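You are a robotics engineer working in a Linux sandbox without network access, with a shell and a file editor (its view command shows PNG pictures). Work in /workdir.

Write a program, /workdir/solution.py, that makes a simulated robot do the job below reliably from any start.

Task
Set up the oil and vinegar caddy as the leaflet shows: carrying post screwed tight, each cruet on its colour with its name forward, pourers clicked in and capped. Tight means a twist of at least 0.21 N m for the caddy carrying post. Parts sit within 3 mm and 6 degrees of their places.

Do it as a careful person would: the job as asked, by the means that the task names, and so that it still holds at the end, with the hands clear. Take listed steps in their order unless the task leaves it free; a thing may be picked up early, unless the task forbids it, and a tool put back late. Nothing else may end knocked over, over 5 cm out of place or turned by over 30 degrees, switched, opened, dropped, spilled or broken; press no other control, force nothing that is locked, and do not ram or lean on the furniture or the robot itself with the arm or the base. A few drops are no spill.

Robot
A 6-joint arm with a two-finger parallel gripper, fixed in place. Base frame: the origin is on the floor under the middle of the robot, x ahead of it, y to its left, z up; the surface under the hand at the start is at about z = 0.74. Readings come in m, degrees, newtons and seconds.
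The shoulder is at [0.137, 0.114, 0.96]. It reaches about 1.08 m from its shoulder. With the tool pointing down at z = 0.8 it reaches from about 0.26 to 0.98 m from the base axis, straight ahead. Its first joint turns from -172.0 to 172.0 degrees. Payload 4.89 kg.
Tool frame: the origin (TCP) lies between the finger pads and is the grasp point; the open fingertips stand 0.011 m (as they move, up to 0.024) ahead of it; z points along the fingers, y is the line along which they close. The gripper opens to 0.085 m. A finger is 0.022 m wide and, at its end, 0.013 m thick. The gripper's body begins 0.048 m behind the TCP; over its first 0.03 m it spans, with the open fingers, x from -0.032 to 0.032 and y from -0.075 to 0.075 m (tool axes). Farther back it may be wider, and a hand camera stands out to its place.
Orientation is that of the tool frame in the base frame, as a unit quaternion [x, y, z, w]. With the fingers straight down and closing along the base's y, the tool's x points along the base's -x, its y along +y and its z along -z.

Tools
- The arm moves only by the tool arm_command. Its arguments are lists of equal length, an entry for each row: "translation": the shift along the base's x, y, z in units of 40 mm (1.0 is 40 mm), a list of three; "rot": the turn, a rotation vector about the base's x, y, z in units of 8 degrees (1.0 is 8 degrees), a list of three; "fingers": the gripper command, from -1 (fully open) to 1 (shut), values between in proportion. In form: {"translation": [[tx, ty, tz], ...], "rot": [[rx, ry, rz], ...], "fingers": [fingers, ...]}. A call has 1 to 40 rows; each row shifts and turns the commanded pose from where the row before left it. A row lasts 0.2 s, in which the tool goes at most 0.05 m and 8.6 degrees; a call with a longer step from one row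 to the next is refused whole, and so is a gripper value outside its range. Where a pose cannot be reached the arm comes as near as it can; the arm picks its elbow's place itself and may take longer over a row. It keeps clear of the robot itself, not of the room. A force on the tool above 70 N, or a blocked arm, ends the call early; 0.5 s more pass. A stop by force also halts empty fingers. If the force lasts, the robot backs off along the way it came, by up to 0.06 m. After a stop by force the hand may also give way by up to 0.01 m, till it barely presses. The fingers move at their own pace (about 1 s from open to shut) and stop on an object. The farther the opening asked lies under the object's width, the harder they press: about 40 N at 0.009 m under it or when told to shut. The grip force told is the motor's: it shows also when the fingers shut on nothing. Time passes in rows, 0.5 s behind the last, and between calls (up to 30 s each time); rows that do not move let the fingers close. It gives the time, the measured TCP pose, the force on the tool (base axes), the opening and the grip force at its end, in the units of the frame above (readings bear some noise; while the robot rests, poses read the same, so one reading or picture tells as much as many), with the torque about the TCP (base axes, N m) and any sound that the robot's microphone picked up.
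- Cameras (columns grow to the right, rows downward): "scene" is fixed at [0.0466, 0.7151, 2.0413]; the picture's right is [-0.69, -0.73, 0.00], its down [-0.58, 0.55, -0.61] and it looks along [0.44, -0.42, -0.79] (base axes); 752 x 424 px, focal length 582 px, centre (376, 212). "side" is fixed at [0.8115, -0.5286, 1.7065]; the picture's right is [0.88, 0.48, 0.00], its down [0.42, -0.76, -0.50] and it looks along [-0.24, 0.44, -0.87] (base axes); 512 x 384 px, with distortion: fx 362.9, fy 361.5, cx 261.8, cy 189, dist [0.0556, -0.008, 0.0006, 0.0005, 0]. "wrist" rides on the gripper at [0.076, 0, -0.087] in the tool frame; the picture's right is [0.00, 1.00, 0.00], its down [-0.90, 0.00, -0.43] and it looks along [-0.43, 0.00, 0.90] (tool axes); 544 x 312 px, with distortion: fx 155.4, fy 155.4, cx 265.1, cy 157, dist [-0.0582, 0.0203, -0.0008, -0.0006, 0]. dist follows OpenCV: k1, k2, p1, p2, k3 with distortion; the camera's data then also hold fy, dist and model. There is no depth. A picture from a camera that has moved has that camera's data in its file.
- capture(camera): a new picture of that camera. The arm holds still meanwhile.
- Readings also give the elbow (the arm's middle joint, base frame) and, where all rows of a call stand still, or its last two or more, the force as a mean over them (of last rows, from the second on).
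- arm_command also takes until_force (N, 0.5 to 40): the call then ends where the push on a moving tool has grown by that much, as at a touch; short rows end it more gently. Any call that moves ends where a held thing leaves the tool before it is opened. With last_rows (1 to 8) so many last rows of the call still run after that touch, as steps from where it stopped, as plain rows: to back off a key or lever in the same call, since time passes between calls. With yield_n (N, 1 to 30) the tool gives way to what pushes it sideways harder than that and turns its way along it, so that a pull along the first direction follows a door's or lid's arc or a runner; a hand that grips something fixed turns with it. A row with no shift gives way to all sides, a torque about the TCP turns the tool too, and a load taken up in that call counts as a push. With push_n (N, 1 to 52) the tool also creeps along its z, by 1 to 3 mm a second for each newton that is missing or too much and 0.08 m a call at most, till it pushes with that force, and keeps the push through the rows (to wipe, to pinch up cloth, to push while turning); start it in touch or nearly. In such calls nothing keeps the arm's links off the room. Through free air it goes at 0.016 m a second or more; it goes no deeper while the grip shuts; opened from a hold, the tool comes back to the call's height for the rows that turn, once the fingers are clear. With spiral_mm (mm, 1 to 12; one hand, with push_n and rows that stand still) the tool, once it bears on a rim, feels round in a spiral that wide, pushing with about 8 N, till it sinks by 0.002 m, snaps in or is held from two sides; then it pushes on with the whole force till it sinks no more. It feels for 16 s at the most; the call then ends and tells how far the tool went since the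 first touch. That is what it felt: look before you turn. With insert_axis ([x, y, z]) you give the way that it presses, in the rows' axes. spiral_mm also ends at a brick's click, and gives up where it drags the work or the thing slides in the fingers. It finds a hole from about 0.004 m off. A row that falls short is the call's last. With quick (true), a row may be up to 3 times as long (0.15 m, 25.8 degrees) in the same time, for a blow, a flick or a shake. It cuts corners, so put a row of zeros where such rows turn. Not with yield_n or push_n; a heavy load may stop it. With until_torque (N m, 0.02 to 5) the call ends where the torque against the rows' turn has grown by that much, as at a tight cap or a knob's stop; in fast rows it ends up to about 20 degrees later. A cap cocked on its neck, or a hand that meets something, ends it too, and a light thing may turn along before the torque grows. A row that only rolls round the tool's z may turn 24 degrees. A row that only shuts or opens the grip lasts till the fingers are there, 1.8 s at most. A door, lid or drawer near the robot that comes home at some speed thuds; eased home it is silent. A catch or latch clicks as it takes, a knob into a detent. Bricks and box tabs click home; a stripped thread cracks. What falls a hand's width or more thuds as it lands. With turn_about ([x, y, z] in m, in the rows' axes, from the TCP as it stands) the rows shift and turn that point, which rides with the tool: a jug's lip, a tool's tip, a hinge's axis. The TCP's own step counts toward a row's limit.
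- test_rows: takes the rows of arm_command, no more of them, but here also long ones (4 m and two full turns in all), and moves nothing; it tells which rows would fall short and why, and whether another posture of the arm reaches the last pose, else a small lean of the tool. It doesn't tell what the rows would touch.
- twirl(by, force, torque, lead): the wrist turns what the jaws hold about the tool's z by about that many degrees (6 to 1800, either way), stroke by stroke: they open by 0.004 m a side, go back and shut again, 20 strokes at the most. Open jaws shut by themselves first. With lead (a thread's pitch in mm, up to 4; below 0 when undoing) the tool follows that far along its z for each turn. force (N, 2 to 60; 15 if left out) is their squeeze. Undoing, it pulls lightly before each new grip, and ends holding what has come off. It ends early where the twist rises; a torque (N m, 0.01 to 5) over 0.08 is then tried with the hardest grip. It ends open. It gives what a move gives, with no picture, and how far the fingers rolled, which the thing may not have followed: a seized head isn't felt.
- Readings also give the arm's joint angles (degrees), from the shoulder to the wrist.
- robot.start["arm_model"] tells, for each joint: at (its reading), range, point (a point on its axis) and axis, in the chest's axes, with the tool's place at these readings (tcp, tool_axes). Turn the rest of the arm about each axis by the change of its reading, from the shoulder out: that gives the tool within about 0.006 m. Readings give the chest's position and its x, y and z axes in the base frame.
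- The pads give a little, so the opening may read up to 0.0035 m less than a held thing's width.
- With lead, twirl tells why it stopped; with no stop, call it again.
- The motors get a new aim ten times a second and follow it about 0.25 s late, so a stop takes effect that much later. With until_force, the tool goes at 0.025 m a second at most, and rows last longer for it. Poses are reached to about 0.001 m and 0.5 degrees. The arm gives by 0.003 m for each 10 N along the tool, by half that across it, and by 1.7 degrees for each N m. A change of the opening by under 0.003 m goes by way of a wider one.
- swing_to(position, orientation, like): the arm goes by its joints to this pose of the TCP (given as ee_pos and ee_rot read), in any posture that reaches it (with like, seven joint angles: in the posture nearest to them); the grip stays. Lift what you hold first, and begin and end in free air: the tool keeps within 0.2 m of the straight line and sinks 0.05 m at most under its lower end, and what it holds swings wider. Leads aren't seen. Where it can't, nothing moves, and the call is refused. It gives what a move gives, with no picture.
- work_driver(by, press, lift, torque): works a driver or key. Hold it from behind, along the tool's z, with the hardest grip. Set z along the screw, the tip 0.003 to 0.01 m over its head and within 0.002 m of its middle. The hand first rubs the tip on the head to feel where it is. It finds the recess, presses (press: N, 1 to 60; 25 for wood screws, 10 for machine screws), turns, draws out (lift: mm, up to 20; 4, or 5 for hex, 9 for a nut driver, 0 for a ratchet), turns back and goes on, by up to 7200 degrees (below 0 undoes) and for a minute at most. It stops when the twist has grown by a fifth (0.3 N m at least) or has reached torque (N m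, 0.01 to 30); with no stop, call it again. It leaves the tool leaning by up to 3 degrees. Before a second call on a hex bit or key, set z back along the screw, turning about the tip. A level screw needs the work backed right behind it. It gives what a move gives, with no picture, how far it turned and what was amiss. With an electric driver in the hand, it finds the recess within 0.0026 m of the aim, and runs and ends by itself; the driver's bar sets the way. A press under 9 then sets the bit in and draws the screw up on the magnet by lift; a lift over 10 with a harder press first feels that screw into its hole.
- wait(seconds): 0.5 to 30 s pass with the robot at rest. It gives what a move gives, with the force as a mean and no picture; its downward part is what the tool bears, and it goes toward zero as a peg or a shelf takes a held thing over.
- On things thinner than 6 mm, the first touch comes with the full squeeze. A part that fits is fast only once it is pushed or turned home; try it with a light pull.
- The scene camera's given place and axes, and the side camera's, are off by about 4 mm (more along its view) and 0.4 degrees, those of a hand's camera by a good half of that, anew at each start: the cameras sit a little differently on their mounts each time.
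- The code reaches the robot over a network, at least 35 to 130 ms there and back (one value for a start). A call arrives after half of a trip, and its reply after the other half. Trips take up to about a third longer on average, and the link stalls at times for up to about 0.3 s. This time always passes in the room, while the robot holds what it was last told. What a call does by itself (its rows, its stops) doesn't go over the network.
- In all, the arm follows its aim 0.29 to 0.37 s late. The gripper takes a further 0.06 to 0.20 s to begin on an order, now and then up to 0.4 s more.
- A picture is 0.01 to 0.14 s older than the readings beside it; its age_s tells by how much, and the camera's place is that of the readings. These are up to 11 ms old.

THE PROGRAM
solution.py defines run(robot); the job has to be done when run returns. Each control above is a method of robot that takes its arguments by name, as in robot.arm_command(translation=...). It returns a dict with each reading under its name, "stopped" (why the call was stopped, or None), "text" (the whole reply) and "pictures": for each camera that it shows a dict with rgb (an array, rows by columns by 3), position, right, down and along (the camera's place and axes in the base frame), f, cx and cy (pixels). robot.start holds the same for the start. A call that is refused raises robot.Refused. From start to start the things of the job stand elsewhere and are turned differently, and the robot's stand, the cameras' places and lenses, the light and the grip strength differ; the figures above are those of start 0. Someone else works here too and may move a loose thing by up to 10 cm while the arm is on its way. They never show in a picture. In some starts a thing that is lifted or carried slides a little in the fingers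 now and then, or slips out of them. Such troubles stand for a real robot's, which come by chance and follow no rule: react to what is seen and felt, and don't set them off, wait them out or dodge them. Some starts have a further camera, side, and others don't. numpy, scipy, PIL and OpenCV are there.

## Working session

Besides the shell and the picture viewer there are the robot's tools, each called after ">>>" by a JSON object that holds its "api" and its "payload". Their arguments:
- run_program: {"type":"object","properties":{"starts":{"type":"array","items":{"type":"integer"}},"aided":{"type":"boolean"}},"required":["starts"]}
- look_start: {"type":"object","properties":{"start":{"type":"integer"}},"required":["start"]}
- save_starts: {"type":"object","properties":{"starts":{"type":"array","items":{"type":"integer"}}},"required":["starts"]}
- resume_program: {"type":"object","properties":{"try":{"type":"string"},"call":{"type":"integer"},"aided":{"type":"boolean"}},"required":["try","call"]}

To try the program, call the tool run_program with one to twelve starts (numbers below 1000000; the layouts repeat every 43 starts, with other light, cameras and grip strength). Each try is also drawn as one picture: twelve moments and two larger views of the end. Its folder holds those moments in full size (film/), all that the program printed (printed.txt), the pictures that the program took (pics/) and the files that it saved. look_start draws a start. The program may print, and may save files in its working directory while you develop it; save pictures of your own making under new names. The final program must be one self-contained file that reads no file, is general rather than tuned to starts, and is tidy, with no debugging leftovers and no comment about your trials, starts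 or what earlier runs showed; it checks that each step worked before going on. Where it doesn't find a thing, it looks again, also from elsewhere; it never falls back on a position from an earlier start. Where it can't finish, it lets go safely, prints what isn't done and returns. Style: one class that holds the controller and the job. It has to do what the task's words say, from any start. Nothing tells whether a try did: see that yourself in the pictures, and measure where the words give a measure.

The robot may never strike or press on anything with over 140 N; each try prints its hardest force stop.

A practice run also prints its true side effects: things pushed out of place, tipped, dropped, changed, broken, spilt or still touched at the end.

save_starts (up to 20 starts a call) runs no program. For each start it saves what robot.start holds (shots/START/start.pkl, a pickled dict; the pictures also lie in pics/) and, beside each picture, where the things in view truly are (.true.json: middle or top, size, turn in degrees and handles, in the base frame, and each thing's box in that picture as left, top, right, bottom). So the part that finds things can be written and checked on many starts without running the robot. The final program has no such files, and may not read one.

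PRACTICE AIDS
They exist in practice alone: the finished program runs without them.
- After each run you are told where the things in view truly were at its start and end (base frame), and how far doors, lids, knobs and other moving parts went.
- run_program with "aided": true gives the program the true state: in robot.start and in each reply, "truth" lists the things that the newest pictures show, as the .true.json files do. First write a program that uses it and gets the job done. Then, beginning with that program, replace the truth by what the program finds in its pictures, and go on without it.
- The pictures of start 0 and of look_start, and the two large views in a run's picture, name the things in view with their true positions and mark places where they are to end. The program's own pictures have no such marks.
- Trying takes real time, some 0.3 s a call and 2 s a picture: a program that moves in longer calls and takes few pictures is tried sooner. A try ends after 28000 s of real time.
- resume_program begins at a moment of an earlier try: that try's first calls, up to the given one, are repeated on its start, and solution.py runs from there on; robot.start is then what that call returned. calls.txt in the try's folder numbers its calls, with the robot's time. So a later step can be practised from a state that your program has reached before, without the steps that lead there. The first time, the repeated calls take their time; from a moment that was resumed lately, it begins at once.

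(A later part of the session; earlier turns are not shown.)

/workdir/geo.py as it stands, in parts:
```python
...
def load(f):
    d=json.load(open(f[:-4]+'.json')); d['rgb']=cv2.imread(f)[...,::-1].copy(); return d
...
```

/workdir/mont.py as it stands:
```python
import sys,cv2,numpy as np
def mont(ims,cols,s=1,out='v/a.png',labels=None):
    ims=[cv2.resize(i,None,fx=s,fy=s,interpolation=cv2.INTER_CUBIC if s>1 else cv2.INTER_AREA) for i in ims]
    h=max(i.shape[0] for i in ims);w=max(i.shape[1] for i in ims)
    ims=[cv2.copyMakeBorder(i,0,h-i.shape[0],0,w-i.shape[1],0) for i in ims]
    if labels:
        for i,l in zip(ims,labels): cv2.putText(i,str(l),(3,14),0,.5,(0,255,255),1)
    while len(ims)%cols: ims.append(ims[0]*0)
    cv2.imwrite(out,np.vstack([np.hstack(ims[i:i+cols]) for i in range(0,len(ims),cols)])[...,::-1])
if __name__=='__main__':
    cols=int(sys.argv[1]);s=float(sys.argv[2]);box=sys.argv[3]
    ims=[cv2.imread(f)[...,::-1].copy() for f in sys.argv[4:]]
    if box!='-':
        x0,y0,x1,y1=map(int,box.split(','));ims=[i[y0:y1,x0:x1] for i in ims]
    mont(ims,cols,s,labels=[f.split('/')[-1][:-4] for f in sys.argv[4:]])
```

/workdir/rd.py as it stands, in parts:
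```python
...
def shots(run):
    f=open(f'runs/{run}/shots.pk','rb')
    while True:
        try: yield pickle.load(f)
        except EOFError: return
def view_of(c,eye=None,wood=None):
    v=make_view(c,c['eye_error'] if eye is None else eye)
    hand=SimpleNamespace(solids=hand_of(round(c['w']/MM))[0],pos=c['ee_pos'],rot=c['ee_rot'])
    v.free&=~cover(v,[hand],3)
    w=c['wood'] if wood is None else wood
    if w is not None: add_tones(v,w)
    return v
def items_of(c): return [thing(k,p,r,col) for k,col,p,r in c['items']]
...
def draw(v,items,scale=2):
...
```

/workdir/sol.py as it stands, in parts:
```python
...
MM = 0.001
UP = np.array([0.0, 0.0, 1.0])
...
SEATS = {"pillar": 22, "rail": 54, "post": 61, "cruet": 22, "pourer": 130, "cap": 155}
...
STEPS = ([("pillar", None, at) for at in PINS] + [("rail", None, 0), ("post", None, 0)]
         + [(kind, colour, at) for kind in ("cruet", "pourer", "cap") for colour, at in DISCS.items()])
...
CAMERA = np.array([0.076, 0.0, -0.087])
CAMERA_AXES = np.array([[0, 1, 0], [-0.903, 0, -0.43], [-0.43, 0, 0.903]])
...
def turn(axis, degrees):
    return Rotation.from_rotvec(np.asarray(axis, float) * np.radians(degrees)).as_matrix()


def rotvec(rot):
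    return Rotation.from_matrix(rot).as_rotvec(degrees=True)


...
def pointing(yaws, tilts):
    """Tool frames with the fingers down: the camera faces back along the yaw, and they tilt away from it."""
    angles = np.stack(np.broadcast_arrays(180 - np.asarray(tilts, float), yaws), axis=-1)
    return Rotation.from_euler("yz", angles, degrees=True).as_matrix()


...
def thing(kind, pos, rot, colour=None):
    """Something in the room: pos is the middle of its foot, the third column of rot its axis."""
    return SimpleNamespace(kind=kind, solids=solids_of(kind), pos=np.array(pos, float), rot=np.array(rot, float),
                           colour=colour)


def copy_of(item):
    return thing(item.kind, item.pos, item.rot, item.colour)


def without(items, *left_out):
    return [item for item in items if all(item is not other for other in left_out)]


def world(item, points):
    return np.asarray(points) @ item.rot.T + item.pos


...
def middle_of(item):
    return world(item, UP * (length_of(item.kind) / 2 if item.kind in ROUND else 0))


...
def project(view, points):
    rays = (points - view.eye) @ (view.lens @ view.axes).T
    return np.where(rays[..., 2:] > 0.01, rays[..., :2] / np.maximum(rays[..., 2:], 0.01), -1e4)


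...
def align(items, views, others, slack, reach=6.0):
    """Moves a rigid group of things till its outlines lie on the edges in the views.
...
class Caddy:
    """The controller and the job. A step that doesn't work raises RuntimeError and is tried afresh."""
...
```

```bash
cd /workdir && cat > t67.py <<'E'
import json,numpy as np,cv2
from rd import *
from mont import mont
eye=np.r_[np.array([-1.8,.8,.4])*MM,np.radians([-.39,.32,.30])]; wood=np.array([19.6,27.1,500.4])/100
def pic(n,w=85):
    j=json.load(open(f'runs/037_start33/pics/{n}_wrist.json')); j['rgb']=cv2.imread(f'runs/037_start33/pics/{n}_wrist.png')[...,::-1].copy()
    A=np.array([j['right'],j['down'],j['along']]); R=A.T@CAMERA_AXES
    j.update(ee_pos=np.array(j['position'])-R@CAMERA,ee_rot=R,w=w*MM,eye_error=eye,wood=wood)
    return view_of(j)
base=thing('base',[.675,.1645,.7404],turn(UP,87))
def seat(k,c,at): return thing(k,world(base,np.array([at,0,SEATS[k]])*MM),base.rot,c)
items=[base]+[seat(*s) for s in STEPS[:12]]
V={n:pic(n) for n in (614,616,700,702,704)}
for ns in ((614,616),(700,702),(704,),(614,616,700,702,704)):
    vs=[V[n] for n in ns]
    for idx in (8,12):
        p=copy_of(items[idx]); s=align([p],vs,without(items,items[idx]),[.004,.004,0,0,0,0],5)[0]
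        print(ns,p.kind,p.colour,(p.pos-items[idx].pos)*1e3,round(s,2))
    p=[copy_of(items[8]),copy_of(items[12])]; s=align(p,vs,without(items,items[8],items[12]),[.004,.004,0,0.03,0.03,0],5)[0]
    print(ns,'both',(p[0].pos-items[8].pos)*1e3,(p[1].pos-items[12].pos)*1e3,np.degrees(p[0].rot[:2,2]),round(s,2))
ims=[]
for n in (614,616,700,702):
    im=draw(V[n],[items[8],items[12]],4); u=project(V[n],items[12].pos[None])[0]*4
    x,y=int(u[0]),int(u[1]); ims.append(cv2.copyMakeBorder(im,200,200,200,200,0)[y-20:y+380,x:x+400])
mont(ims,2,1.2)
E
python t67.py
```

```text
(614, 616) cruet red [-0.54 -0.53  0.  ] 0.82
(614, 616) pourer red [-0.64 -0.29  0.  ] 0.69
(614, 616) both [-0.87 -0.73  0.  ] [-0.55 -0.42 -0.  ] [0.17 0.17] 0.79
(700, 702) cruet red [-0.85 -1.19  0.  ] 0.79
(700, 702) pourer red [-1.09  0.72  0.  ] 0.83
(700, 702) both [-0.26 -1.25  0.01] [-0.93  0.2  -0.01] [-0.35  0.77] 0.81
(704,) cruet red [-0.42 -1.49  0.  ] 0.81
(704,) pourer red [-0.68  0.13  0.  ] 0.91
(704,) both [ 0.18 -2.22  0.01] [-0.46 -0.41 -0.01] [-0.34  0.96] 0.83
(614, 616, 700, 702, 704) cruet red [-0.68 -0.6   0.  ] 0.8
(614, 616, 700, 702, 704) pourer red [-0.94  0.    0.  ] 0.67
(614, 616, 700, 702, 704) both [-0.2  -1.21  0.  ] [-0.79 -0.32 -0.  ] [-0.31  0.47] 0.74
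```

View /workdir/v/a.png

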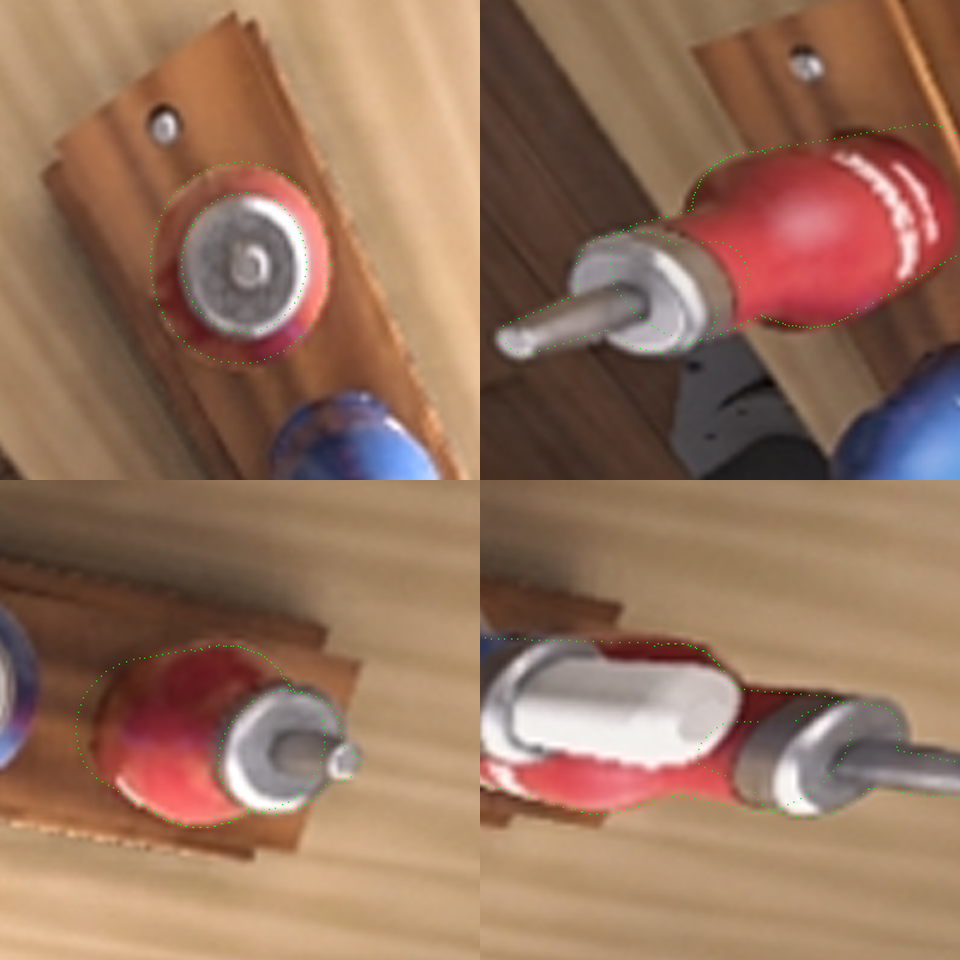

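```bash
cd /workdir && cat > t68.py <<'E'
exec(open('t67.py').read().split("V={n")[0])
items=[base]+[seat(*s) for s in STEPS[:15]]
ims=[]
for ns in ((704,),(700,702),(676,),(647,),(618,),(782,),(862,)):
    vs=[pic(n) for n in ns]
    caddy=[copy_of(i) for i in items]
    s=align(caddy,vs,[],[0.002,0.002,0,0,0,0.01])[0]; a=(caddy[8].pos-items[8].pos)*1e3
    frame=[i for i in caddy if i.kind in('base','pillar','post')]
    s2=align(frame,vs,without(caddy,*frame),[.001,.001,0,0,0,.005],3)[0]
    print(ns,round(s,2),a,round(s2,2),(world(caddy[0],[.127,0,.022])-items[8].pos)*1e3,(world(caddy[0],[-.127,0,.022])-items[5].pos)*1e3)
    if ns==(704,): ims.append(draw(vs[0],items,4)[250:650,500:1500]); ims.append(draw(vs[0],frame,4)[250:650,500:1500])
mont(ims,1,1)
E
python t68.py; sed -n 137,229p src/b_vision.py
```

```text
(704,) 0.75 [-0.41 -0.41  0.  ] 0.83 [-0.87 -0.39  0.  ] [-0.59 -0.4   0.  ]
(700, 702) 0.71 [-0.86  0.08  0.  ] 0.84 [-0.97  0.04  0.  ] [-0.56  0.02  0.  ]
(676,) 0.71 [-0.84 -0.51  0.  ] 0.69 [-1.59 -0.09  0.  ] [-1.49 -0.09  0.  ]
(647,) 0.7 [-0.74  0.05  0.  ] 0.75 [-1.68 -0.28  0.  ] [-1.17 -0.31  0.  ]
(618,) 0.67 [-0.57 -0.01  0.  ] 0.78 [-1.16  0.28  0.  ] [-0.82  0.27  0.  ]
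(782,) 0.0 [0. 0. 0.] 0.0 [0. 0. 0.] [0. 0. 0.]
(862,) 0.0 [0. 0. 0.] 0.0 [0. 0. 0.] [0. 0. 0.]
def outline(view, item):
    """Points on the edges that a thing shows to a camera, with the edges' normals in the picture."""
    if item.kind not in ROUND:
        points, tangents, depths = edges_of(item.kind)
        wall_shows = (np.cross(tangents, UP) * (local(item, view.eye) - points)).sum(1) > 0
        points = world(item, points - np.outer(depths * wall_shows, UP))
        along = unit(project(view, points + tangents @ item.rot.T * MM) - project(view, points))
        return points, along[:, ::-1] * [1, -1]
    hulls = []
    for body in item.solids:
        corners = world(item, body.corners)
        pixels = project(view, corners)
        if pixels.min() == -1e4:
            return np.zeros((0, 3)), np.zeros((0, 2))
        order = cv2.convexHull(np.float32(pixels), returnPoints=False)[:, 0]
        along = unit(np.roll(pixels[order], -1, axis=0) - pixels[order])
        hulls.append((corners[order], pixels[order], along[:, ::-1] * [1, -1]))
    points, normals, tones = [], [], tones_of(item.kind, is_standing(item))
    for index, (corners, pixels, outward) in enumerate(hulls):
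        if tones[index] is None:
            continue
        side, share = subdivide(pixels, 1.5)
        ring = between(corners, side, share)
        outside = project(view, ring) + 0.7 * outward[side]
        shows = np.ones(len(ring), bool)
        for other, (_, rim, facing) in enumerate(hulls):
            mirror_below = tones[other] is None and other < index
            if other != index and not mirror_below:
                shows &= (outside @ facing.T - (rim * facing).sum(1)).max(1) > 0
        points.append(ring[shows])
        normals.append(outward[side][shows])
    return np.concatenate(points), np.concatenate(normals)


def edge_profiles(view, points, normals, offsets):
    """How fast the colour changes along each normal, and which profiles lie in the free picture."""
    pixels = project(view, points)[:, None] + normals[:, None] * offsets[None, :, None]
    mix = np.float32([[0.3, 0.4, 0.3], [2.2, -2.2, 0], [0, 2.2, -2.2]]) / view.level
    colours = sample(cv2.transform(np.float32(view.rgb), mix), pixels)
    strength = np.linalg.norm(np.gradient(colours, offsets, axis=1), axis=2)
    return strength, sample(view.free, pixels).min(1) > 0.5


def align(items, views, others, slack, reach=6.0):
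    """Moves a rigid group of things till its outlines lie on the edges in the views.

    slack holds the expected errors of its shift (3), its turn (3) and, if given, the camera's
    mount (6). Returns the share of the outline that found an edge, and the mount's correction."""
    slack = np.r_[slack, np.zeros(12 - len(slack))]
    moved, support = np.zeros(12), 0.0
    for span in (reach, 4.0, 3.0):
        offsets = np.arange(-span, span + 0.1, 0.5)
        centre = middle_of(items[0])
        rows, strengths = [np.zeros((0, 12))], [np.zeros((0, len(offsets)))]
        for item in items:
            screens = obstacles([other for other in others + items if other is not item]).planes
            for view in views:
                points, normals = outline(view, item)
                if not len(points):
                    continue
                strength, usable = edge_profiles(view, points, normals, offsets)
                usable[usable] = ~hidden(screens, view.eye, points[usable])
                points, normals = points[usable], normals[usable]
                camera = view.lens @ view.axes
                across = (normals * project(view, points)).sum(1)
                push = (normals @ camera[:2] - np.outer(across, camera[2])) / ((points - view.eye) @ camera[2])[:, None]
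                rows.append(np.c_[push, np.cross(points - centre, push), -push @ view.axes.T,
                                  -np.cross(points - view.eye, push) @ view.axes.T] * slack)
                strengths.append(strength[usable])
        rows, strengths = np.concatenate(rows), np.concatenate(strengths)
        if len(rows) < 15:
            return 0.0, moved[6:] * slack[6:]
        step = np.zeros(12)
        for width in np.geomspace(span / 2, 0.9, 10):
            window = np.exp(-0.5 * ((offsets - (rows @ step)[:, None]) / width) ** 2)
            pull = strengths ** 2 * window
            weight = pull.sum(1) / (pull.sum(1) + 0.07 ** 2 * window.sum(1) + 1e-9)
            target = pull @ offsets / (pull.sum(1) + 1e-12)
            weighted = rows.T * weight / (1 + (target - rows @ step) ** 2 / width ** 2) / 2
            step = np.linalg.solve(weighted @ rows + np.eye(12), weighted @ target - moved)
        gaps = abs(offsets - (rows @ step)[:, None])
        peak = np.where(gaps < 0.8, strengths, 0).max(1)
        support = np.mean((peak > 0.05) & (peak >= 0.95 * np.where(gaps < 2, strengths, 0).max(1)))
        moved += step
        step *= slack
        rot = Rotation.from_rotvec(step[3:6]).as_matrix()
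        for item in items:
            item.pos, item.rot = centre + step[:3] + rot @ (item.pos - centre), rot @ item.rot
        for view in views:
            remount(view, step[6:])
    return support, moved[6:] * slack[6:]
```

```bash
cd /workdir && cat > t68.py <<'E'
exec(open('t67.py').read().split("V={n")[0])
items=[base]+[seat(*s) for s in STEPS[:12]]
ims=[]
for ns in ((586,),(614,616),(582,584),(551,553),(643,645)):
  for d in (-1,0,1):
    vs=[pic(n) for n in ns]
    caddy=[copy_of(i) for i in items]
    for i in caddy: i.pos[0]+=d*MM
    s=align(caddy,vs,[],[0.002,0.002,0,0,0,0.01])[0]; a=(caddy[8].pos-items[8].pos)*1e3
    frame=[i for i in caddy if i.kind in('base','pillar','post')]
    s2=align(frame,vs,without(caddy,*frame),[.001,.001,0,0,0,.005],3)[0]
    print(ns,d,round(s,2),a,round(s2,2),(world(caddy[0],[.127,0,.022])-items[8].pos)*1e3,(world(caddy[0],[-.127,0,.022])-items[5].pos)*1e3)
E
python t68.py; grep -h "set_in ('cap', 'red\|held cap" runs/035_start44/log.txt | cut -c1-200
```

```text
(586,) -1 0.74 [-0.76 -0.33  0.  ] 0.84 [-1.17 -0.26  0.  ] [-0.93 -0.27  0.  ]
(586,) 0 0.74 [-0.76 -0.33  0.  ] 0.84 [-1.17 -0.26  0.  ] [-0.93 -0.27  0.  ]
(586,) 1 0.74 [-0.75 -0.34  0.  ] 0.84 [-1.17 -0.26  0.  ] [-0.93 -0.27  0.  ]
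(614, 616) -1 0.73 [-0.49 -0.44  0.  ] 0.82 [-1.11 -0.72  0.  ] [-0.45 -0.75  0.  ]
(614, 616) 0 0.74 [-0.49 -0.44  0.  ] 0.83 [-1.11 -0.72  0.  ] [-0.44 -0.75  0.  ]
(614, 616) 1 0.73 [-0.49 -0.44  0.  ] 0.83 [-1.11 -0.71  0.  ] [-0.44 -0.75  0.  ]
(582, 584) -1 0.74 [-0.17 -0.39  0.  ] 0.82 [-0.44 -0.42  0.  ] [-0.4  -0.43  0.  ]
(582, 584) 0 0.74 [-0.17 -0.39  0.  ] 0.82 [-0.44 -0.43  0.  ] [-0.4  -0.43  0.  ]
(582, 584) 1 0.74 [-0.17 -0.39  0.  ] 0.82 [-0.44 -0.42  0.  ] [-0.4  -0.43  0.  ]
(551, 553) -1 0.7 [-0.73 -0.11  0.  ] 0.85 [-1.13 -0.07  0.  ] [-0.66 -0.09  0.  ]
(551, 553) 0 0.7 [-0.72 -0.11  0.  ] 0.85 [-1.13 -0.07  0.  ] [-0.66 -0.09  0.  ]
(551, 553) 1 0.7 [-0.72 -0.11  0.  ] 0.85 [-1.13 -0.07  0.  ] [-0.66 -0.09  0.  ]
(643, 645) -1 0.75 [-0.83  0.58  0.  ] 0.79 [-1.06  0.49  0.  ] [-0.46  0.46  0.  ]
(643, 645) 0 0.75 [-0.83  0.58  0.  ] 0.79 [-1.06  0.49  0.  ] [-0.46  0.46  0.  ]
(643, 645) 1 0.75 [-0.83  0.58  0.  ] 0.79 [-1.06  0.49  0.  ] [-0.46  0.46  0.  ]
[501|136]    held cap@[692.4 230.4 961.1] t0 L0.00 S0.00 err[ 0.4  0.4 -0.9] t0
[529|143]    held cap@[692.6 166.6 960. ] t0 L0.00 S0.00 err[ 1.6  0.6 -1. ] t1
[557|150]    held cap@[688.1  47.4 959.8] t0 L0.00 S0.00 err[ 2.1  0.4 -0.2] t0
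[585|157]    held cap@[688.3 -17.7 958.9] t0 L0.00 S0.00 err[ 2.3 -0.7 -0.1] t0
[591|157] set_in ('cap', 'red', 127) hover 0.74 [0.1 0.1 0. ] click False fast True base@[690.  107.5 775.6] t0 L0.00 S0.00 err[ 1.   1.5 -0.4] t0 dyaw -0.3
```

```bash
cd /workdir && sed -n 664,680p runs/037_start33/calls.txt | tr '\n' ';'; cat > solution.py <<'E'
def run(robot):
    print(robot.start['text'][:900].split('truth')[0])
    for cam in ('wrist','scene'):
        r=robot.capture(camera=cam)
        print([(t['name'],t['centre'],t['tilt']) for t in r.get('truth',[]) if abs(t['centre'][1]-.29)<.03])
E
```

```text
664 1598.8 s arm_command;665 1600.0 s arm_command;666 1609.1 s arm_command;667 1609.2 s capture;668 1611.6 s arm_command;669 1614.2 s arm_command;670 1616.7 s arm_command;671 1619.4 s arm_command;672 1636.3 s arm_command;673 1653.2 s arm_command;674 1654.8 s arm_command;675 1656.5 s arm_command;676 1665.2 s arm_command;677 1667.2 s arm_command;678 1672.8 s arm_command;679 1674.1 s arm_command;680 1675.8 s arm_command;
```

>>> {"api": "resume_program", "payload": {"try": "037_start33", "call": 670, "aided": true}}

```text
start 33: the program ran to its end; ended at 1440 s after 2 calls; force stops 0; side effects: none; picture: runs/039_start33/film.png
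truly, at the start (base frame, m): cruet caddy base middle [0.675, 0.166, 0.776], turned 87.0 degrees; black caddy pillar middle [0.722, -0.054, 0.76], turned -174.0 degrees; black caddy pillar middle [0.583, 0.106, 0.76], turned -60.0 degrees; caddy guard rail middle [0.836, 0.09, 0.757], turned -90.0 degrees; green cruet middle [0.792, 0.309, 0.801], turned -2.0 degrees; white dust cap middle [0.647, -0.06, 0.754], turned -113.0 degrees; yellow cruet middle [0.71, 0.554, 0.801], turned -140.0 degrees; white dust cap middle [0.691, -0.271, 0.754], turned -51.0 degrees; blue cruet middle [0.759, 0.462, 0.801], turned -24.0 degrees; white dust cap middle [0.691, -0.215, 0.754], turned 167.0 degrees; red cruet middle [0.877, 0.437, 0.801], turned 152.0 degrees; white dust cap middle [0.61, -0.214, 0.754], turned 2.0 degrees; caddy carrying post middle [0.708, -0.368, 0.804], turned 116.0 degrees; steel pourer middle [0.761, -0.407, 0.764], turned 1.0 degrees; steel pourer middle [1.035, -0.195, 0.764], turned 159.0 degrees; steel pourer middle [0.867, -0.128, 0.764], turned -105.0 degrees
truly, at the end (base frame, m): cruet caddy base middle [0.676, 0.164, 0.776], turned 87.0 degrees; black caddy pillar middle [0.684, 0.332, 0.782], turned -136.0 degrees; black caddy pillar middle [0.667, -0.004, 0.782], turned -73.0 degrees; caddy guard rail middle [0.675, 0.164, 0.798], turned 87.0 degrees; green cruet middle [0.669, 0.037, 0.823], turned 93.0 degrees; white dust cap middle [0.647, -0.06, 0.754], turned -113.0 degrees; yellow cruet middle [0.67, 0.103, 0.823], turned 82.0 degrees; white dust cap middle [0.691, -0.271, 0.754], turned -51.0 degrees; blue cruet middle [0.676, 0.224, 0.823], turned 90.0 degrees; white dust cap middle [0.691, -0.215, 0.754], turned 167.0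 degrees; red cruet middle [0.877, 0.437, 0.801], turned 152.0 degrees; white dust cap middle [0.61, -0.214, 0.754], turned 2.0 degrees; caddy carrying post middle [0.769, 0.15, 0.753], turned -145.0 degrees; steel pourer middle [0.761, -0.407, 0.764], turned 1.0 degrees; steel pourer middle [1.035, -0.195, 0.764], turned 159.0 degrees; steel pourer middle [0.867, -0.128, 0.764], turned -105.0 degrees
time: 1439.9
ee_pos: [0.3393, 0.7841, 1.2404]
ee_rot: [0.492, 0.805, 0.23, 0.24]
force: [-0.2, 0.5, 0.7]
wrist_torque: [0.0, -0.02, -0.01]
gripper_width: 0.0
finger_force: 31.8
joint angles: [70.0, 41.9, 0.0, 31.3, 96.6, 122.0, 126.0]
elbow: [0.1493, 0.269, 1.2783]
joints allow a turn about the tool's z of: [50.0, -300.0]
chest position: [-0.0, 0.0, 0.9601]
chest axes: [[1.0, 0.0, 0.0], [0.0, 1.0, 0.0], [0.0, 0.0, 1.0]]
[]
[]
```

```bash
cd /workdir && cat > t69.py <<'E'
import re,glob,sys,numpy as np,collections
C=collections.defaultdict(collections.Counter)
for f in sorted(glob.glob(sys.argv[1]+'/log.txt')):
    cur=None
    for l in open(f):
        m=re.search(r'   held (\w+)',l)
        if m: cur=[m[1]]; zs=[]; continue
        if cur is None: continue
        m=re.search(r'\.  (\{.*?\}) \[(.*?)\] F',l)
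        if m:
            z=float(m[2].split()[2]); o=m[1]
            if 'spiral' in o: cur.append('S+' if 'sank' in l else 'S-')
            elif 'push_n' in o: cur.append('P' if zs and zs[-1]-z>3 else 'p')
            elif 'touch' in l and 'until_force\': 4' in o: cur.append('t')
            zs.append(z)
        if ' set_in ' in l:
            C[cur[0]][' '.join(cur[1:])+(' FAIL' if '!!' in l else '')]+=1; cur=None
for k in C: print(k,dict(C[k].most_common()))
E
python t69.py 'runs/03[23458]*'
```

```text
pillar {'t P p': 23, 't p': 23, 't P S+ S+ p FAIL': 2, 't P S- p': 1, 't p S+ p': 1}
rail {'t p': 13, 't p S+ p': 4, 't P p': 4, 't p S+ S+ p FAIL': 3, 't P S+ p': 1, 't P P': 1}
post {'t': 20, 't P': 1}
cruet {'t': 77, 't P': 5, 't p S- S- FAIL': 2, 't p S-': 1, 't p S+': 1}
pourer {'t': 80, 't p': 4}
cap {'t': 83, 't p S- S- FAIL': 1, 't P': 1}
```

```bash
cd /workdir && grep -A9 "held post" runs/038_start38/log.txt runs/035_start44/log.txt runs/035_start46/log.txt runs/034_start68/log.txt -h | cut -c1-220; grep -A7 "held cap" runs/035_start44/log.txt -h | cut -c1-200 | head -18
```

```text
[190|59]    held post@[631.6  55.2 904.2] t0 L0.00 S0.00 err[-0.4  0.2  0.2] t0
[192|59]      .  {'until_force': 4} [631.8  56.  943.2] F [-0.1, -0.2, 0.0] w 0.0299 
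[193|59]      .  {'until_force': 4} [632.1  55.2 930.3] F [-0.7, -1.9, -3.0] w 0.0299 stopped in row 15: touch
[194|59]      . twirl {'by': 1800, 'force': 15, 'torque': 0.32, 'lead': 1.0} [631.8  54.9 928.9] F [-0.1, 0.1, -0.1] w 0.0441 fingers rolled: 1050.0 | strokes: 7
[196|59]      . twirl {'by': 1800, 'force': 15, 'torque': 0.32, 'lead': 1.0} [631.8  54.9 928.7] F [-0.3, -0.2, 0.3] w 0.0441 fingers rolled: 405.0 | strokes: 5 | stopped: the twist at the wrist rose to the torque asked 
[199|59]      .  {'until_torque': 0.32} [631.8  55.  928.8] F [-0.1, -0.4, 0.4] w 0.0289 stopped in row 4: the torque grew by the amount asked
[202|59] set_in ('post', None, 0) hover 0.67 [-0.1 -0.3  0. ] click False fast True base@[631.8  55.8 776.4] t0 L0.00 S0.00 err[-0.2  1.8  0.4] t0 dyaw 0.5
[206|61] check_seat off [ 1.8  0.9 -1.8] post@[634.   57.2 864. ] t0 L0.67 S0.74 err[ 2.   2.2 -2. ] t0
[206|61] mount ('post', None, 0) t 546.9 cpu 53
[212|64] inspect cruet-green@[838.8 261.7 801.4] t0 L0.77 S0.89 err[0.8 0.7 0.4] t0 dyaw -14.0
--
[172|56]    held post@[688.2 106.5 902. ] t0 L0.00 S0.00 err[ 0.2  0.5 -1. ] t1
[174|56]      .  {'until_force': 4} [689.  107.3 942. ] F [0.0, -0.2, -0.2] w 0.0303 
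[175|56]      .  {'until_force': 4} [688.7 105.8 928.9] F [2.6, -0.4, -1.5] w 0.0303 stopped in row 16: touch
[176|56]      . twirl {'by': 1800, 'force': 15, 'torque': 0.32, 'lead': 1.0} [689.6 106.2 926.5] F [-0.5, -0.2, -0.4] w 0.0449 fingers rolled: 1050.0 | strokes: 7
[178|56]      . twirl {'by': 1800, 'force': 15, 'torque': 0.32, 'lead': 1.0} [689.3 105.7 926.5] F [0.0, 0.8, 0.0] w 0.0444 fingers rolled: 405.0 | strokes: 5 | stopped: the twist at the wrist rose to the torque asked fo
[181|56]      .  {'until_torque': 0.32} [689.3 105.7 926.5] F [0.1, -0.2, 0.3] w 0.0293 stopped in row 3: the torque grew by the amount asked
[184|56] set_in ('post', None, 0) hover 0.66 [ 0.7 -0.4  0. ] click False fast True base@[689.5 106.7 775.6] t0 L0.00 S0.00 err[ 0.5  1.7 -0.4] t0 dyaw 0.0
[188|58] check_seat off [ 0.  -0.   0.3] post@[690.  107.3 865.4] t0 L0.64 S0.81 err[ 1.   1.3 -0.6] t0
[188|58] mount ('post', None, 0) t 519.7 cpu 64
[194|61] inspect cruet-green@[788.1 320.7 800.6] t0 L0.71 S0.89 err[ 1.1  0.7 -0.4] t0 dyaw -148.0
--
[171|56]    held post@[644.   23.2 900.6] t0 L0.00 S0.00 err[-1.   0.2 -0.4] t0
[173|56]      .  {'until_force': 4} [645.3  21.3 942.7] F [-0.1, -0.5, -0.9] w 0.0297 
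[174|56]      .  {'until_force': 4} [645.2  22.1 928.6] F [1.5, 1.6, -0.1] w 0.0297 stopped in row 15: touch
[175|56]      . twirl {'by': 1800, 'force': 15, 'torque': 0.32, 'lead': 1.0} [645.5  22.5 925.9] F [-0.4, 0.0, 0.6] w 0.0444 fingers rolled: 1050.0 | strokes: 7
[177|56]      . twirl {'by': 1800, 'force': 15, 'torque': 0.32, 'lead': 1.0} [645.3  22.3 925.1] F [-0.2, -0.5, 0.7] w 0.0449 fingers rolled: 410.0 | strokes: 6 | stopped: the twist at the wrist rose to the torque asked 
[180|56]      .  {'until_torque': 0.32} [645.4  22.3 925.2] F [-0.5, 0.3, -0.1] w 0.0298 stopped in row 8: the torque grew by the amount asked
[183|56] set_in ('post', None, 0) hover 0.73 [ 0.3 -0.2  0. ] click False fast True base@[643.8  21.8 775.3] t0 L0.00 S0.00 err[-1.2 -0.2 -0.7] t0 dyaw -0.2
[187|58] check_seat off [-0.  -0.   0.2] post@[644.5  21.9 865.1] t0 L0.66 S0.89 err[-0.5 -0.1 -0.9] t0
[187|58] mount ('post', None, 0) t 529.8 cpu 70
[193|61] inspect cruet-green@[805.4 321.4 800.3] t0 L0.82 S0.86 err[-0.6 -0.6 -0.7] t0 dyaw -153.0
--
[252|84]    held post@[629.  136.6 904.2] t0 L0.00 S0.00 err[-0.  -0.4  0.2] t0
[254|84]      .  {'until_force': 4} [629.1 136.1 942. ] F [-0.5, -0.5, -0.7] w 0.0295 
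[255|84]      .  {'until_force': 4} [629.1 135.7 928.5] F [0.3, -1.0, 0.7] w 0.0295 stopped in row 15: touch
[256|84]      . twirl {'by': 1800, 'force': 15, 'torque': 0.32, 'lead': 1.0} [628.5 136.1 926.6] F [-0.1, 0.4, -0.7] w 0.0442 fingers rolled: 970.0 | strokes: 6
[258|84]      . twirl {'by': 1800, 'force': 15, 'torque': 0.32, 'lead': 1.0} [629.2 135.9 926.2] F [0.1, -0.2, 0.2] w 0.0442 fingers rolled: 486.0 | strokes: 6 | stopped: the twist at the wrist rose to the torque asked f
[261|84]      .  {'until_torque': 0.32} [629.2 135.9 926.3] F [0.1, 0.1, 0.6] w 0.0298 stopped in row 3: the torque grew by the amount asked
[264|84] set_in ('post', None, 0) hover 0.77 [-0.6  0.6  0. ] click False fast True base@[629.  135.8 775.9] t0 L0.00 S0.00 err[-0.   0.8 -0.1] t0 dyaw -0.4
[268|86] check_seat off [-0.2  0.   0.8] post@[629.3 136.6 866.2] t0 L0.64 S0.72 err[0.3 0.6 0.2] t0
[268|86] mount ('post', None, 0) t 696.1 cpu 86
[275|89] inspect cruet-green@[860.4 566.1 800.9] t0 L0.56 S0.81 err[ 0.4  0.1 -0.1] t0 dyaw 49.0
[501|136]    held cap@[692.4 230.4 961.1] t0 L0.00 S0.00 err[ 0.4  0.4 -0.9] t0
[503|136]      .  {'until_force': 4} [694.6 232.  955.5] F [-1.0, -0.7, -0.1] w 0.0156 
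[504|136]      .  {'until_force': 4} [694.2 232.  927.5] F [0.0, -0.4, 0.9] w 0.0156 stopped in row 32: touch
[507|136] set_in ('cap', 'green', -127) hover 0.73 [-0.2 -0.1  0. ] click False fast True base@[690.  106.5 775.6] t0 L0.00 S0.00 err[ 1.   0.5 -0.4] t0 dyaw -0.2
[511|138] check_seat off [-0.2  0.5  1.6] cap-green@[693.4 233.  910.7] t0 L0.87 S0.87 err[0.4 1.  0.7] t0
[511|138] mount ('cap', 'green', -127) t 1277.7 cpu 130
[517|141] inspect cap@[ 660.8 -226.   754.1] t0 L0.87 S0.94 err[1.8 1.  0.1] t0
[525|142] pick cap gap 12 tilt 0 w 16.1 F 28.7 inhand [-0.1  0.  31.9]
[529|143]    held cap@[692.6 166.6 960. ] t0 L0.00 S0.00 err[ 1.6  0.6 -1. ] t1
[531|143]      .  {'until_force': 4} [691.6 165.8 955.4] F [-0.1, 0.2, 0.3] w 0.0161 
[532|143]      .  {'until_force': 4} [691.7 166.4 926.7] F [-0.1, 0.6, -0.6] w 0.0161 stopped in row 33: touch
[535|143] set_in ('cap', 'yellow', -60) hover 0.65 [-0.2 -0.2  0. ] click False fast True base@[690.  106.8 775.6] t0 L0.00 S0.00 err[ 1.   0.8 -0.4] t0 dyaw -0.3
[539|145] check_seat off [0.  0.5 1.2] cap-yellow@[691.1 167.4 910.3] t0 L0.86 S0.76 err[1.1 1.4 0.3] t0
[539|145] mount ('cap', 'yellow', -60) t 1343.8 cpu 138
[545|148] inspect cap@[ 715.2 -385.8  754.1] t0 L0.87 S0.94 err[1.2 1.2 0.1] t0
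[553|149] pick cap gap 12 tilt 0 w 15.8 F 28.7 inhand [-0.6  0.  32.3]
[557|150]    held cap@[688.1  47.4 959.8] t0 L0.00 S0.00 err[ 2.1  0.4 -0.2] t0
[559|150]      .  {'until_force': 4} [688.5  47.1 956.6] F [0.3, 0.0, 0.0] w 0.0158 
```

```bash
cd /workdir && ls -la runs/*/shots.pk | wc -l; ls -d runs/*/shots.pk | tr '\n' ' ' | sed 's/runs\///g;s/\/shots.pk//g'; cat > t70.py <<'E'
import glob,pickle
from rd import *
out=[]
for f in sorted(glob.glob('runs/03*/shots.pk')):
    run=f.split('/')[1]
    for c in shots(run):
        if c['held'] and 'set_in' in c['who'] and c['truth']: c['run']=run; out.append(c)
pickle.dump(out,open('hover.pk','wb')); print(len(out))
E
python t70.py
```

```text
17
017_start4 029_start26 029_start27 029_start28 029_start3 029_start5 031_start25 031_start26 031_start27 031_start29 031_start3 031_start31 031_start7 031_start9 038_start33 038_start38 038_start40 41
```

```bash
cd /workdir && sed -i 's#runs/03\*/shots#runs/0[23]*/shots#' t70.py && python t70.py && cat > t71.py <<'E'
import pickle,collections
from rd import *
H=pickle.load(open('hover.pk','rb')); R=collections.defaultdict(list)
for c in H:
    k,col,p,r=c['held']; v=view_of(c); others=items_of(c)
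    it=thing(k,c['ee_pos']+c['ee_rot']@p,c['ee_rot']@r,col)
    T=[t for t in c['truth'] if t['name'].split()[-1]==k]
    m=lambda it: middle_of(it)+(k=='rail')*.0035*UP
    if not T: continue
    t=min(T,key=lambda t:np.linalg.norm(t['centre']-m(it)))
    if np.linalg.norm(t['centre']-m(it))>.03: continue
    e0=(m(it)-t['centre'])*1e3
    res=[]
    for dz in (0,-.004,-.008,-.012):
        a=copy_of(it); a.pos[2]+=dz
        s,_=align([a],[v],others,[0.0,0.0,.004,0,0,0],4.0); res.append((s,a))
    s,a=max(res,key=lambda r:r[0])
    R[k].append((e0[2],((m(a)-t['centre'])*1e3)[2],s,res[0][0],c['run']))
for k,r in R.items():
    a=np.array([x[:4] for x in r]); print(k,len(a),'before rms %.1f after rms %.1f max %.1f support %.2f min %.2f'%(np.sqrt((a[:,0]**2).mean()),np.sqrt((a[:,1]**2).mean()),abs(a[:,1]).max(),a[:,2].mean(),a[:,2].min()))
    print('   ',[ '%.1f>%.1f s%.2f/%.2f'%x[:4] for x in r if abs(x[0])>2.5 or abs(x[1])>2.5])
E
python t71.py
```

```text
53
pillar 30 before rms 0.6 after rms 2.7 max 14.1 support 0.72 min 0.37
    ['0.2>-14.1 s0.42/0.35']
rail 10 before rms 4.8 after rms 2.2 max 4.0 support 0.39 min 0.27
    ['0.5>-4.0 s0.27/0.25', '2.6>1.0 s0.45/0.45', '5.3>3.0 s0.36/0.36', '4.3>3.2 s0.38/0.38', '13.3>3.4 s0.45/0.43']
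post 1 before rms 0.2 after rms 2.3 max 2.3 support 0.71 min 0.71
    []
cruet 4 before rms 0.3 after rms 1.0 max 1.4 support 0.72 min 0.57
    []
pourer 3 before rms 1.5 after rms 6.7 max 11.7 support 0.38 min 0.32
    ['1.6>-11.7 s0.32/0.13']
cap 4 before rms 0.5 after rms 5.3 max 10.2 support 0.65 min 0.30
    ['0.7>2.6 s0.80/0.80', '-0.0>-10.2 s0.30/0.00']
```

```bash
cd /workdir && grep -h "check_seat off.*rail@" runs/0[23]*/log.txt | sed 's/.*off \[\(.*\)\] rail@.*S\([0-9.]*\) err.*/\1 \2/' | python -c "
import sys,numpy as np
a=np.array([l.split() for l in sys.stdin],float); print(len(a),a.mean(0),a.std(0),a.min(0),a.max(0))"
cat > t72.py <<'E'
import glob
from rd import *
for f in sorted(glob.glob('runs/0[23]*/shots.pk')):
    run=f.split('/')[1]; S=[c for c in shots(run) if 'check_seat' in c['who'] and c['subject'][0]=='rail'][:2]
    if len(S)<2: continue
    vs=[view_of(c) for c in S]; its=items_of(S[0]); rail=[i for i in its if i.kind=='rail'][0]
    out=[]
    for dz,pitch in((0,0),(-8,0),(-4,1.36)):
      for sl in ([.002,.002,.002,0,.01,.01],[.002,.002,.004,.015,.015,.01]):
        ref=copy_of(rail); ref.pos[2]+=dz*MM; ref.rot=ref.rot@turn([0,1,0],pitch); a=copy_of(ref)
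        s,_=align([a],vs,without(its,rail),sl); e=[[-.168,0,0],[.168,0,0]]
        out.append('%s %.2f'%(((world(a,e)-world(ref,e))[:,2]*1e3).round(1),s))
    print(run,*out,sep=' | ')
E
python t72.py
```

```text
73 [ 0.53835616 -0.13013699  0.76986301  0.76657534] [0.65388829 0.39679708 0.25997098 0.0431696 ] [-0.7  -0.9   0.    0.66] [1.7  0.6  1.3  0.85]
029_start26 | [-2.1 -2.1] 0.25 | [-1.6 -5.1] 0.28 | [-16. -16.] 0.29 | [-19.  -16.5] 0.31 | [-10.  -10.1] 0.25 | [-10.4 -18.2] 0.31
029_start27 | [-2.6 -2.6] 0.24 | [ 0.4 -6.3] 0.27 | [-14.  -13.9] 0.31 | [-18.8 -15.9] 0.34 | [-8.3 -8.3] 0.25 | [ -4.6 -16.3] 0.28
029_start28 | [-0.1 -0. ] 0.24 | [-0.6  1.6] 0.24 | [-14.7 -14.7] 0.30 | [-17.  -17.3] 0.31 | [-0.7 -0.7] 0.29 | [ -1.7 -10.5] 0.24
029_start3 | [-0.3 -0.3] 0.25 | [-4.   2.6] 0.27 | [-14.2 -14.3] 0.28 | [-18.4 -17.7] 0.35 | [-1.5 -1.5] 0.27 | [ 0.3 -6.2] 0.26
029_start5 | [-3. -3.] 0.28 | [-3.7 -4.2] 0.26 | [-16.2 -16. ] 0.30 | [-18.8 -16.1] 0.29 | [-14.5 -14.3] 0.29 | [-15.7 -18.4] 0.33
031_start25 | [-1.6 -1.5] 0.25 | [ 0.2 -6.4] 0.29 | [-12.8 -12.9] 0.32 | [-17.1 -16.8] 0.28 | [-0.7 -0.6] 0.29 | [ 0.  -3.8] 0.28
031_start26 | [0.6 0.6] 0.77 | [0.5 0.9] 0.76 | [8.3 8.3] 0.77 | [8.4 8.8] 0.77 | [4.4 4.4] 0.61 | [0.7 8.5] 0.77
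031_start27 | [-4.4 -4.4] 0.23 | [-5.5 -5.1] 0.26 | [-13.5 -13.4] 0.25 | [-19.7 -14.2] 0.28 | [-5.1 -5.2] 0.23 | [ -5.3 -14.8] 0.25
031_start29 | [2. 2.] 0.24 | [2.8 1.8] 0.25 | [-16.2 -16.1] 0.29 | [-18.5 -17. ] 0.30 | [3.8 3.8] 0.26 | [4.5 5.3] 0.27
031_start3 | [0.9 0.9] 0.77 | [0.8 1.2] 0.76 | [8.6 8.6] 0.78 | [8.8 9. ] 0.77 | [5.  5.2] 0.63 | [1.  8.8] 0.77
031_start31 | [-1. -1.] 0.29 | [ 0.6 -3.7] 0.32 | [-13.3 -13.3] 0.32 | [-16.3 -16.2] 0.36 | [0.6 0.7] 0.31 | [ 2. -3.] 0.32
031_start7 | [-2.8 -2.8] 0.21 | [-4.3 -4.2] 0.21 | [-16. -16.] 0.31 | [-19.4 -16.3] 0.34 | [-12.4 -12.4] 0.26 | [-11.9 -18.6] 0.32
031_start9 | [1.2 1.2] 0.28 | [2.5 0.9] 0.29 | [-14.6 -14.6] 0.29 | [-17.2 -18. ] 0.35 | [-4.3 -4.4] 0.24 | [  1.8 -17. ] 0.26
038_start33 | [-1.6 -1.5] 0.26 | [-2.9 -0.8] 0.25 | [-14.8 -14.8] 0.31 | [-18.  -17.1] 0.32 | [-3.6 -3.6] 0.24 | [ -5.3 -13.3] 0.26
038_start38 | [1. 1.] 0.71 | [0.3 2.1] 0.71 | [8.5 8.5] 0.72 | [8.3 9.9] 0.70 | [5.  5.1] 0.59 | [0.6 9.5] 0.71
```

```bash
cd /workdir && cat sol.py > solution.py && cat >> solution.py <<'E'

import re,pickle
def run(robot):
    j=Caddy(robot); print(j.shoulder,j.side,j.upper_arm,j.forearm,j.wrist,j.hand_length,j.pos)
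    out=[]
    def test(P,R):
        pl=np.r_[[j.pos],P]; fr=np.r_[[j.rot],R]
        return robot.test_rows(translation=(np.diff(pl,axis=0)/.04).tolist(),rot=(rotvec(fr[1:]@fr[:-1].transpose(0,2,1))/8).tolist(),fingers=[-1]*len(P))
    first=True
    for y in (-.2,-.3,-.38,-.5,-.65,.45,.6):
        for z in (.8,.92,1.05):
            for yaw,tilt in ((0,0),(-90,0),(90,0)):
                xs=np.arange(.4,-.17,-.015); P=np.c_[xs,xs*0+y,xs*0+z]; R=np.array([pointing(yaw,tilt)]*len(P))
                r=test(P,R)
                if first: print({k:v for k,v in r.items() if k!='pictures'}); first=False
                out.append((y,z,yaw,r['text']))
    pickle.dump(out,open('probe.pk','wb'))
E
```

```text
(no output)
```

>>> {"api": "run_program", "payload": {"starts": [40], "aided": true}}

```text
start 40: the program ran to its end; ended at 4 s after 63 calls; force stops 0; side effects: none; picture: runs/040_start40/film.png
truly, at the start (base frame, m): cruet caddy base middle [0.436, -0.222, 0.776], turned -137.0 degrees; black caddy pillar middle [0.348, -0.604, 0.76], turned -49.0 degrees; black caddy pillar middle [0.191, -0.367, 0.76], turned 142.0 degrees; caddy guard rail middle [0.557, -0.358, 0.757], turned -134.0 degrees; green cruet middle [0.718, -0.141, 0.801], turned -32.0 degrees; white dust cap middle [0.243, -0.338, 0.754], turned -14.0 degrees; yellow cruet middle [0.927, -0.147, 0.801], turned 79.0 degrees; white dust cap middle [0.485, -0.706, 0.754], turned 54.0 degrees; blue cruet middle [0.624, -0.042, 0.801], turned -40.0 degrees; white dust cap middle [0.294, -0.391, 0.754], turned -16.0 degrees; red cruet middle [0.828, -0.303, 0.801], turned -61.0 degrees; white dust cap middle [0.364, -0.432, 0.754], turned -151.0 degrees; caddy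 carrying post middle [0.148, -0.467, 0.804], turned -145.0 degrees; steel pourer middle [0.232, -0.404, 0.764], turned -63.0 degrees; steel pourer middle [0.164, -0.664, 0.764], turned 40.0 degrees; steel pourer middle [0.324, -0.787, 0.764], turned -60.0 degrees
truly, at the end (base frame, m): cruet caddy base middle [0.436, -0.222, 0.776], turned -137.0 degrees; black caddy pillar middle [0.348, -0.604, 0.76], turned -49.0 degrees; black caddy pillar middle [0.191, -0.367, 0.76], turned 142.0 degrees; caddy guard rail middle [0.557, -0.358, 0.757], turned -134.0 degrees; green cruet middle [0.718, -0.141, 0.801], turned -32.0 degrees; white dust cap middle [0.243, -0.338, 0.754], turned -14.0 degrees; yellow cruet middle [0.927, -0.147, 0.801], turned 79.0 degrees; white dust cap middle [0.485, -0.706, 0.754], turned 54.0 degrees; blue cruet middle [0.624, -0.042, 0.801], turned -40.0 degrees; white dust cap middle [0.294, -0.391, 0.754], turned -16.0 degrees; red cruet middle [0.828, -0.303, 0.801], turned -61.0 degrees; white dust cap middle [0.364, -0.432, 0.754], turned -151.0 degrees; caddy carrying post middle [0.148, -0.467, 0.804], turned -145.0 degrees; steel pourer middle [0.232, -0.404, 0.764], turned -63.0 degrees; steel pourer middle [0.164, -0.664, 0.764], turned 40.0 degrees; steel pourer middle [0.324, -0.787, 0.764], turned -60.0 degrees
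nd 0.0 degrees; no clear posture reaches the last pose from here; it does with the tool turned by [21.0, -21.0, 0.0] degrees about the base axes)", 'truth': [{'name': 'cruet caddy base', 'centre': [0.436, -0.222, 0.776], 'size': [0.37, 0.082, 0.072], 'yaw': -137.0, 'tilt': 0, 'foot_top_z': [0.74, 0.812]}, {'name': 'black caddy pillar', 'centre': [0.348, -0.604, 0.76], 'size': [0.018, 0.018, 0.04], 'yaw': -49.0, 'tilt': 0, 'foot_top_z': [0.74, 0.78]}, {'name': 'black caddy pillar', 'centre': [0.191, -0.367, 0.76], 'size': [0.018, 0.018, 0.04], 'yaw': 142.0, 'tilt': 0, 'foot_top_z': [0.74, 0.78]}, {'name': 'caddy guard rail', 'centre': [0.557, -0.358, 0.757], 'size': [0.36, 0.058, 0.007], 'yaw': -134.0, 'tilt': 0, 'foot_top_z': [0.754, 0.761]}, {'name': 'green cruet', 'centre': [0.718, -0.141, 0.801], 'size': [0.044, 0.044, 0.122], 'yaw': -32.0, 'tilt': 0, 'foot_top_z': [0.74, 0.862]}, {'name': 'white dust cap', 'centre': [0.243, -0.338, 0.754], 'size': [0.016, 0.016, 0.029], 'yaw': -14.0, 'tilt': 0, 'foot_top_z': [0.74, 0.769]}, {'name': 'yellow cruet', 'centre': [0.927, -0.147, 0.801], 'size': [0.044, 0.044, 0.122], 'yaw': 79.0, 'tilt': 0, 'foot_top_z': [0.74, 0.862]}, {'name': 'white dust cap', 'centre': [0.485, -0.706, 0.754], 'size': [0.016, 0.016, 0.029], 'yaw': 54.0, 'tilt': 0, 'foot_top_z': [0.74, 0.769]}, {'name': 'blue cruet', 'centre': [0.624, -0.042, 0.801], 'size': [0.044, 0.044, 0.122], 'yaw': -40.0, 'tilt': 0, 'foot_top_z': [0.74, 0.862]}, {'name': 'white dust cap', 'centre': [0.294, -0.391, 0.754], 'size': [0.016, 0.016, 0.029], 'yaw': -16.0, 'tilt': 0, 'foot_top_z': [0.74, 0.769]}, {'name': 'red cruet', 'centre': [0.828, -0.303, 0.801], 'size': [0.044, 0.044, 0.122], 'yaw': -61.0, 'tilt': 0, 'foot_top_z': [0.74, 0.862]}, {'name': 'white dust cap', 'centre':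 [0.364, -0.432, 0.754], 'size': [0.016, 0.016, 0.029], 'yaw': -151.0, 'tilt': 0, 'foot_top_z': [0.74, 0.769]}, {'name': 'caddy carrying post', 'centre': [0.148, -0.467, 0.804], 'size': [0.03, 0.03, 0.129], 'yaw': -145.0, 'tilt': 0, 'foot_top_z': [0.74, 0.869]}, {'name': 'steel pourer', 'centre': [0.232, -0.404, 0.764], 'size': [0.024, 0.024, 0.048], 'yaw': -63.0, 'tilt': 0, 'foot_top_z': [0.74, 0.788]}, {'name': 'steel pourer', 'centre': [0.164, -0.664, 0.764], 'size': [0.024, 0.024, 0.048], 'yaw': 40.0, 'tilt': 0, 'foot_top_z': [0.74, 0.788]}, {'name': 'steel pourer', 'centre': [0.324, -0.787, 0.764], 'size': [0.024, 0.024, 0.048], 'yaw': -60.0, 'tilt': 0, 'foot_top_z': [0.74, 0.788]}]}
```

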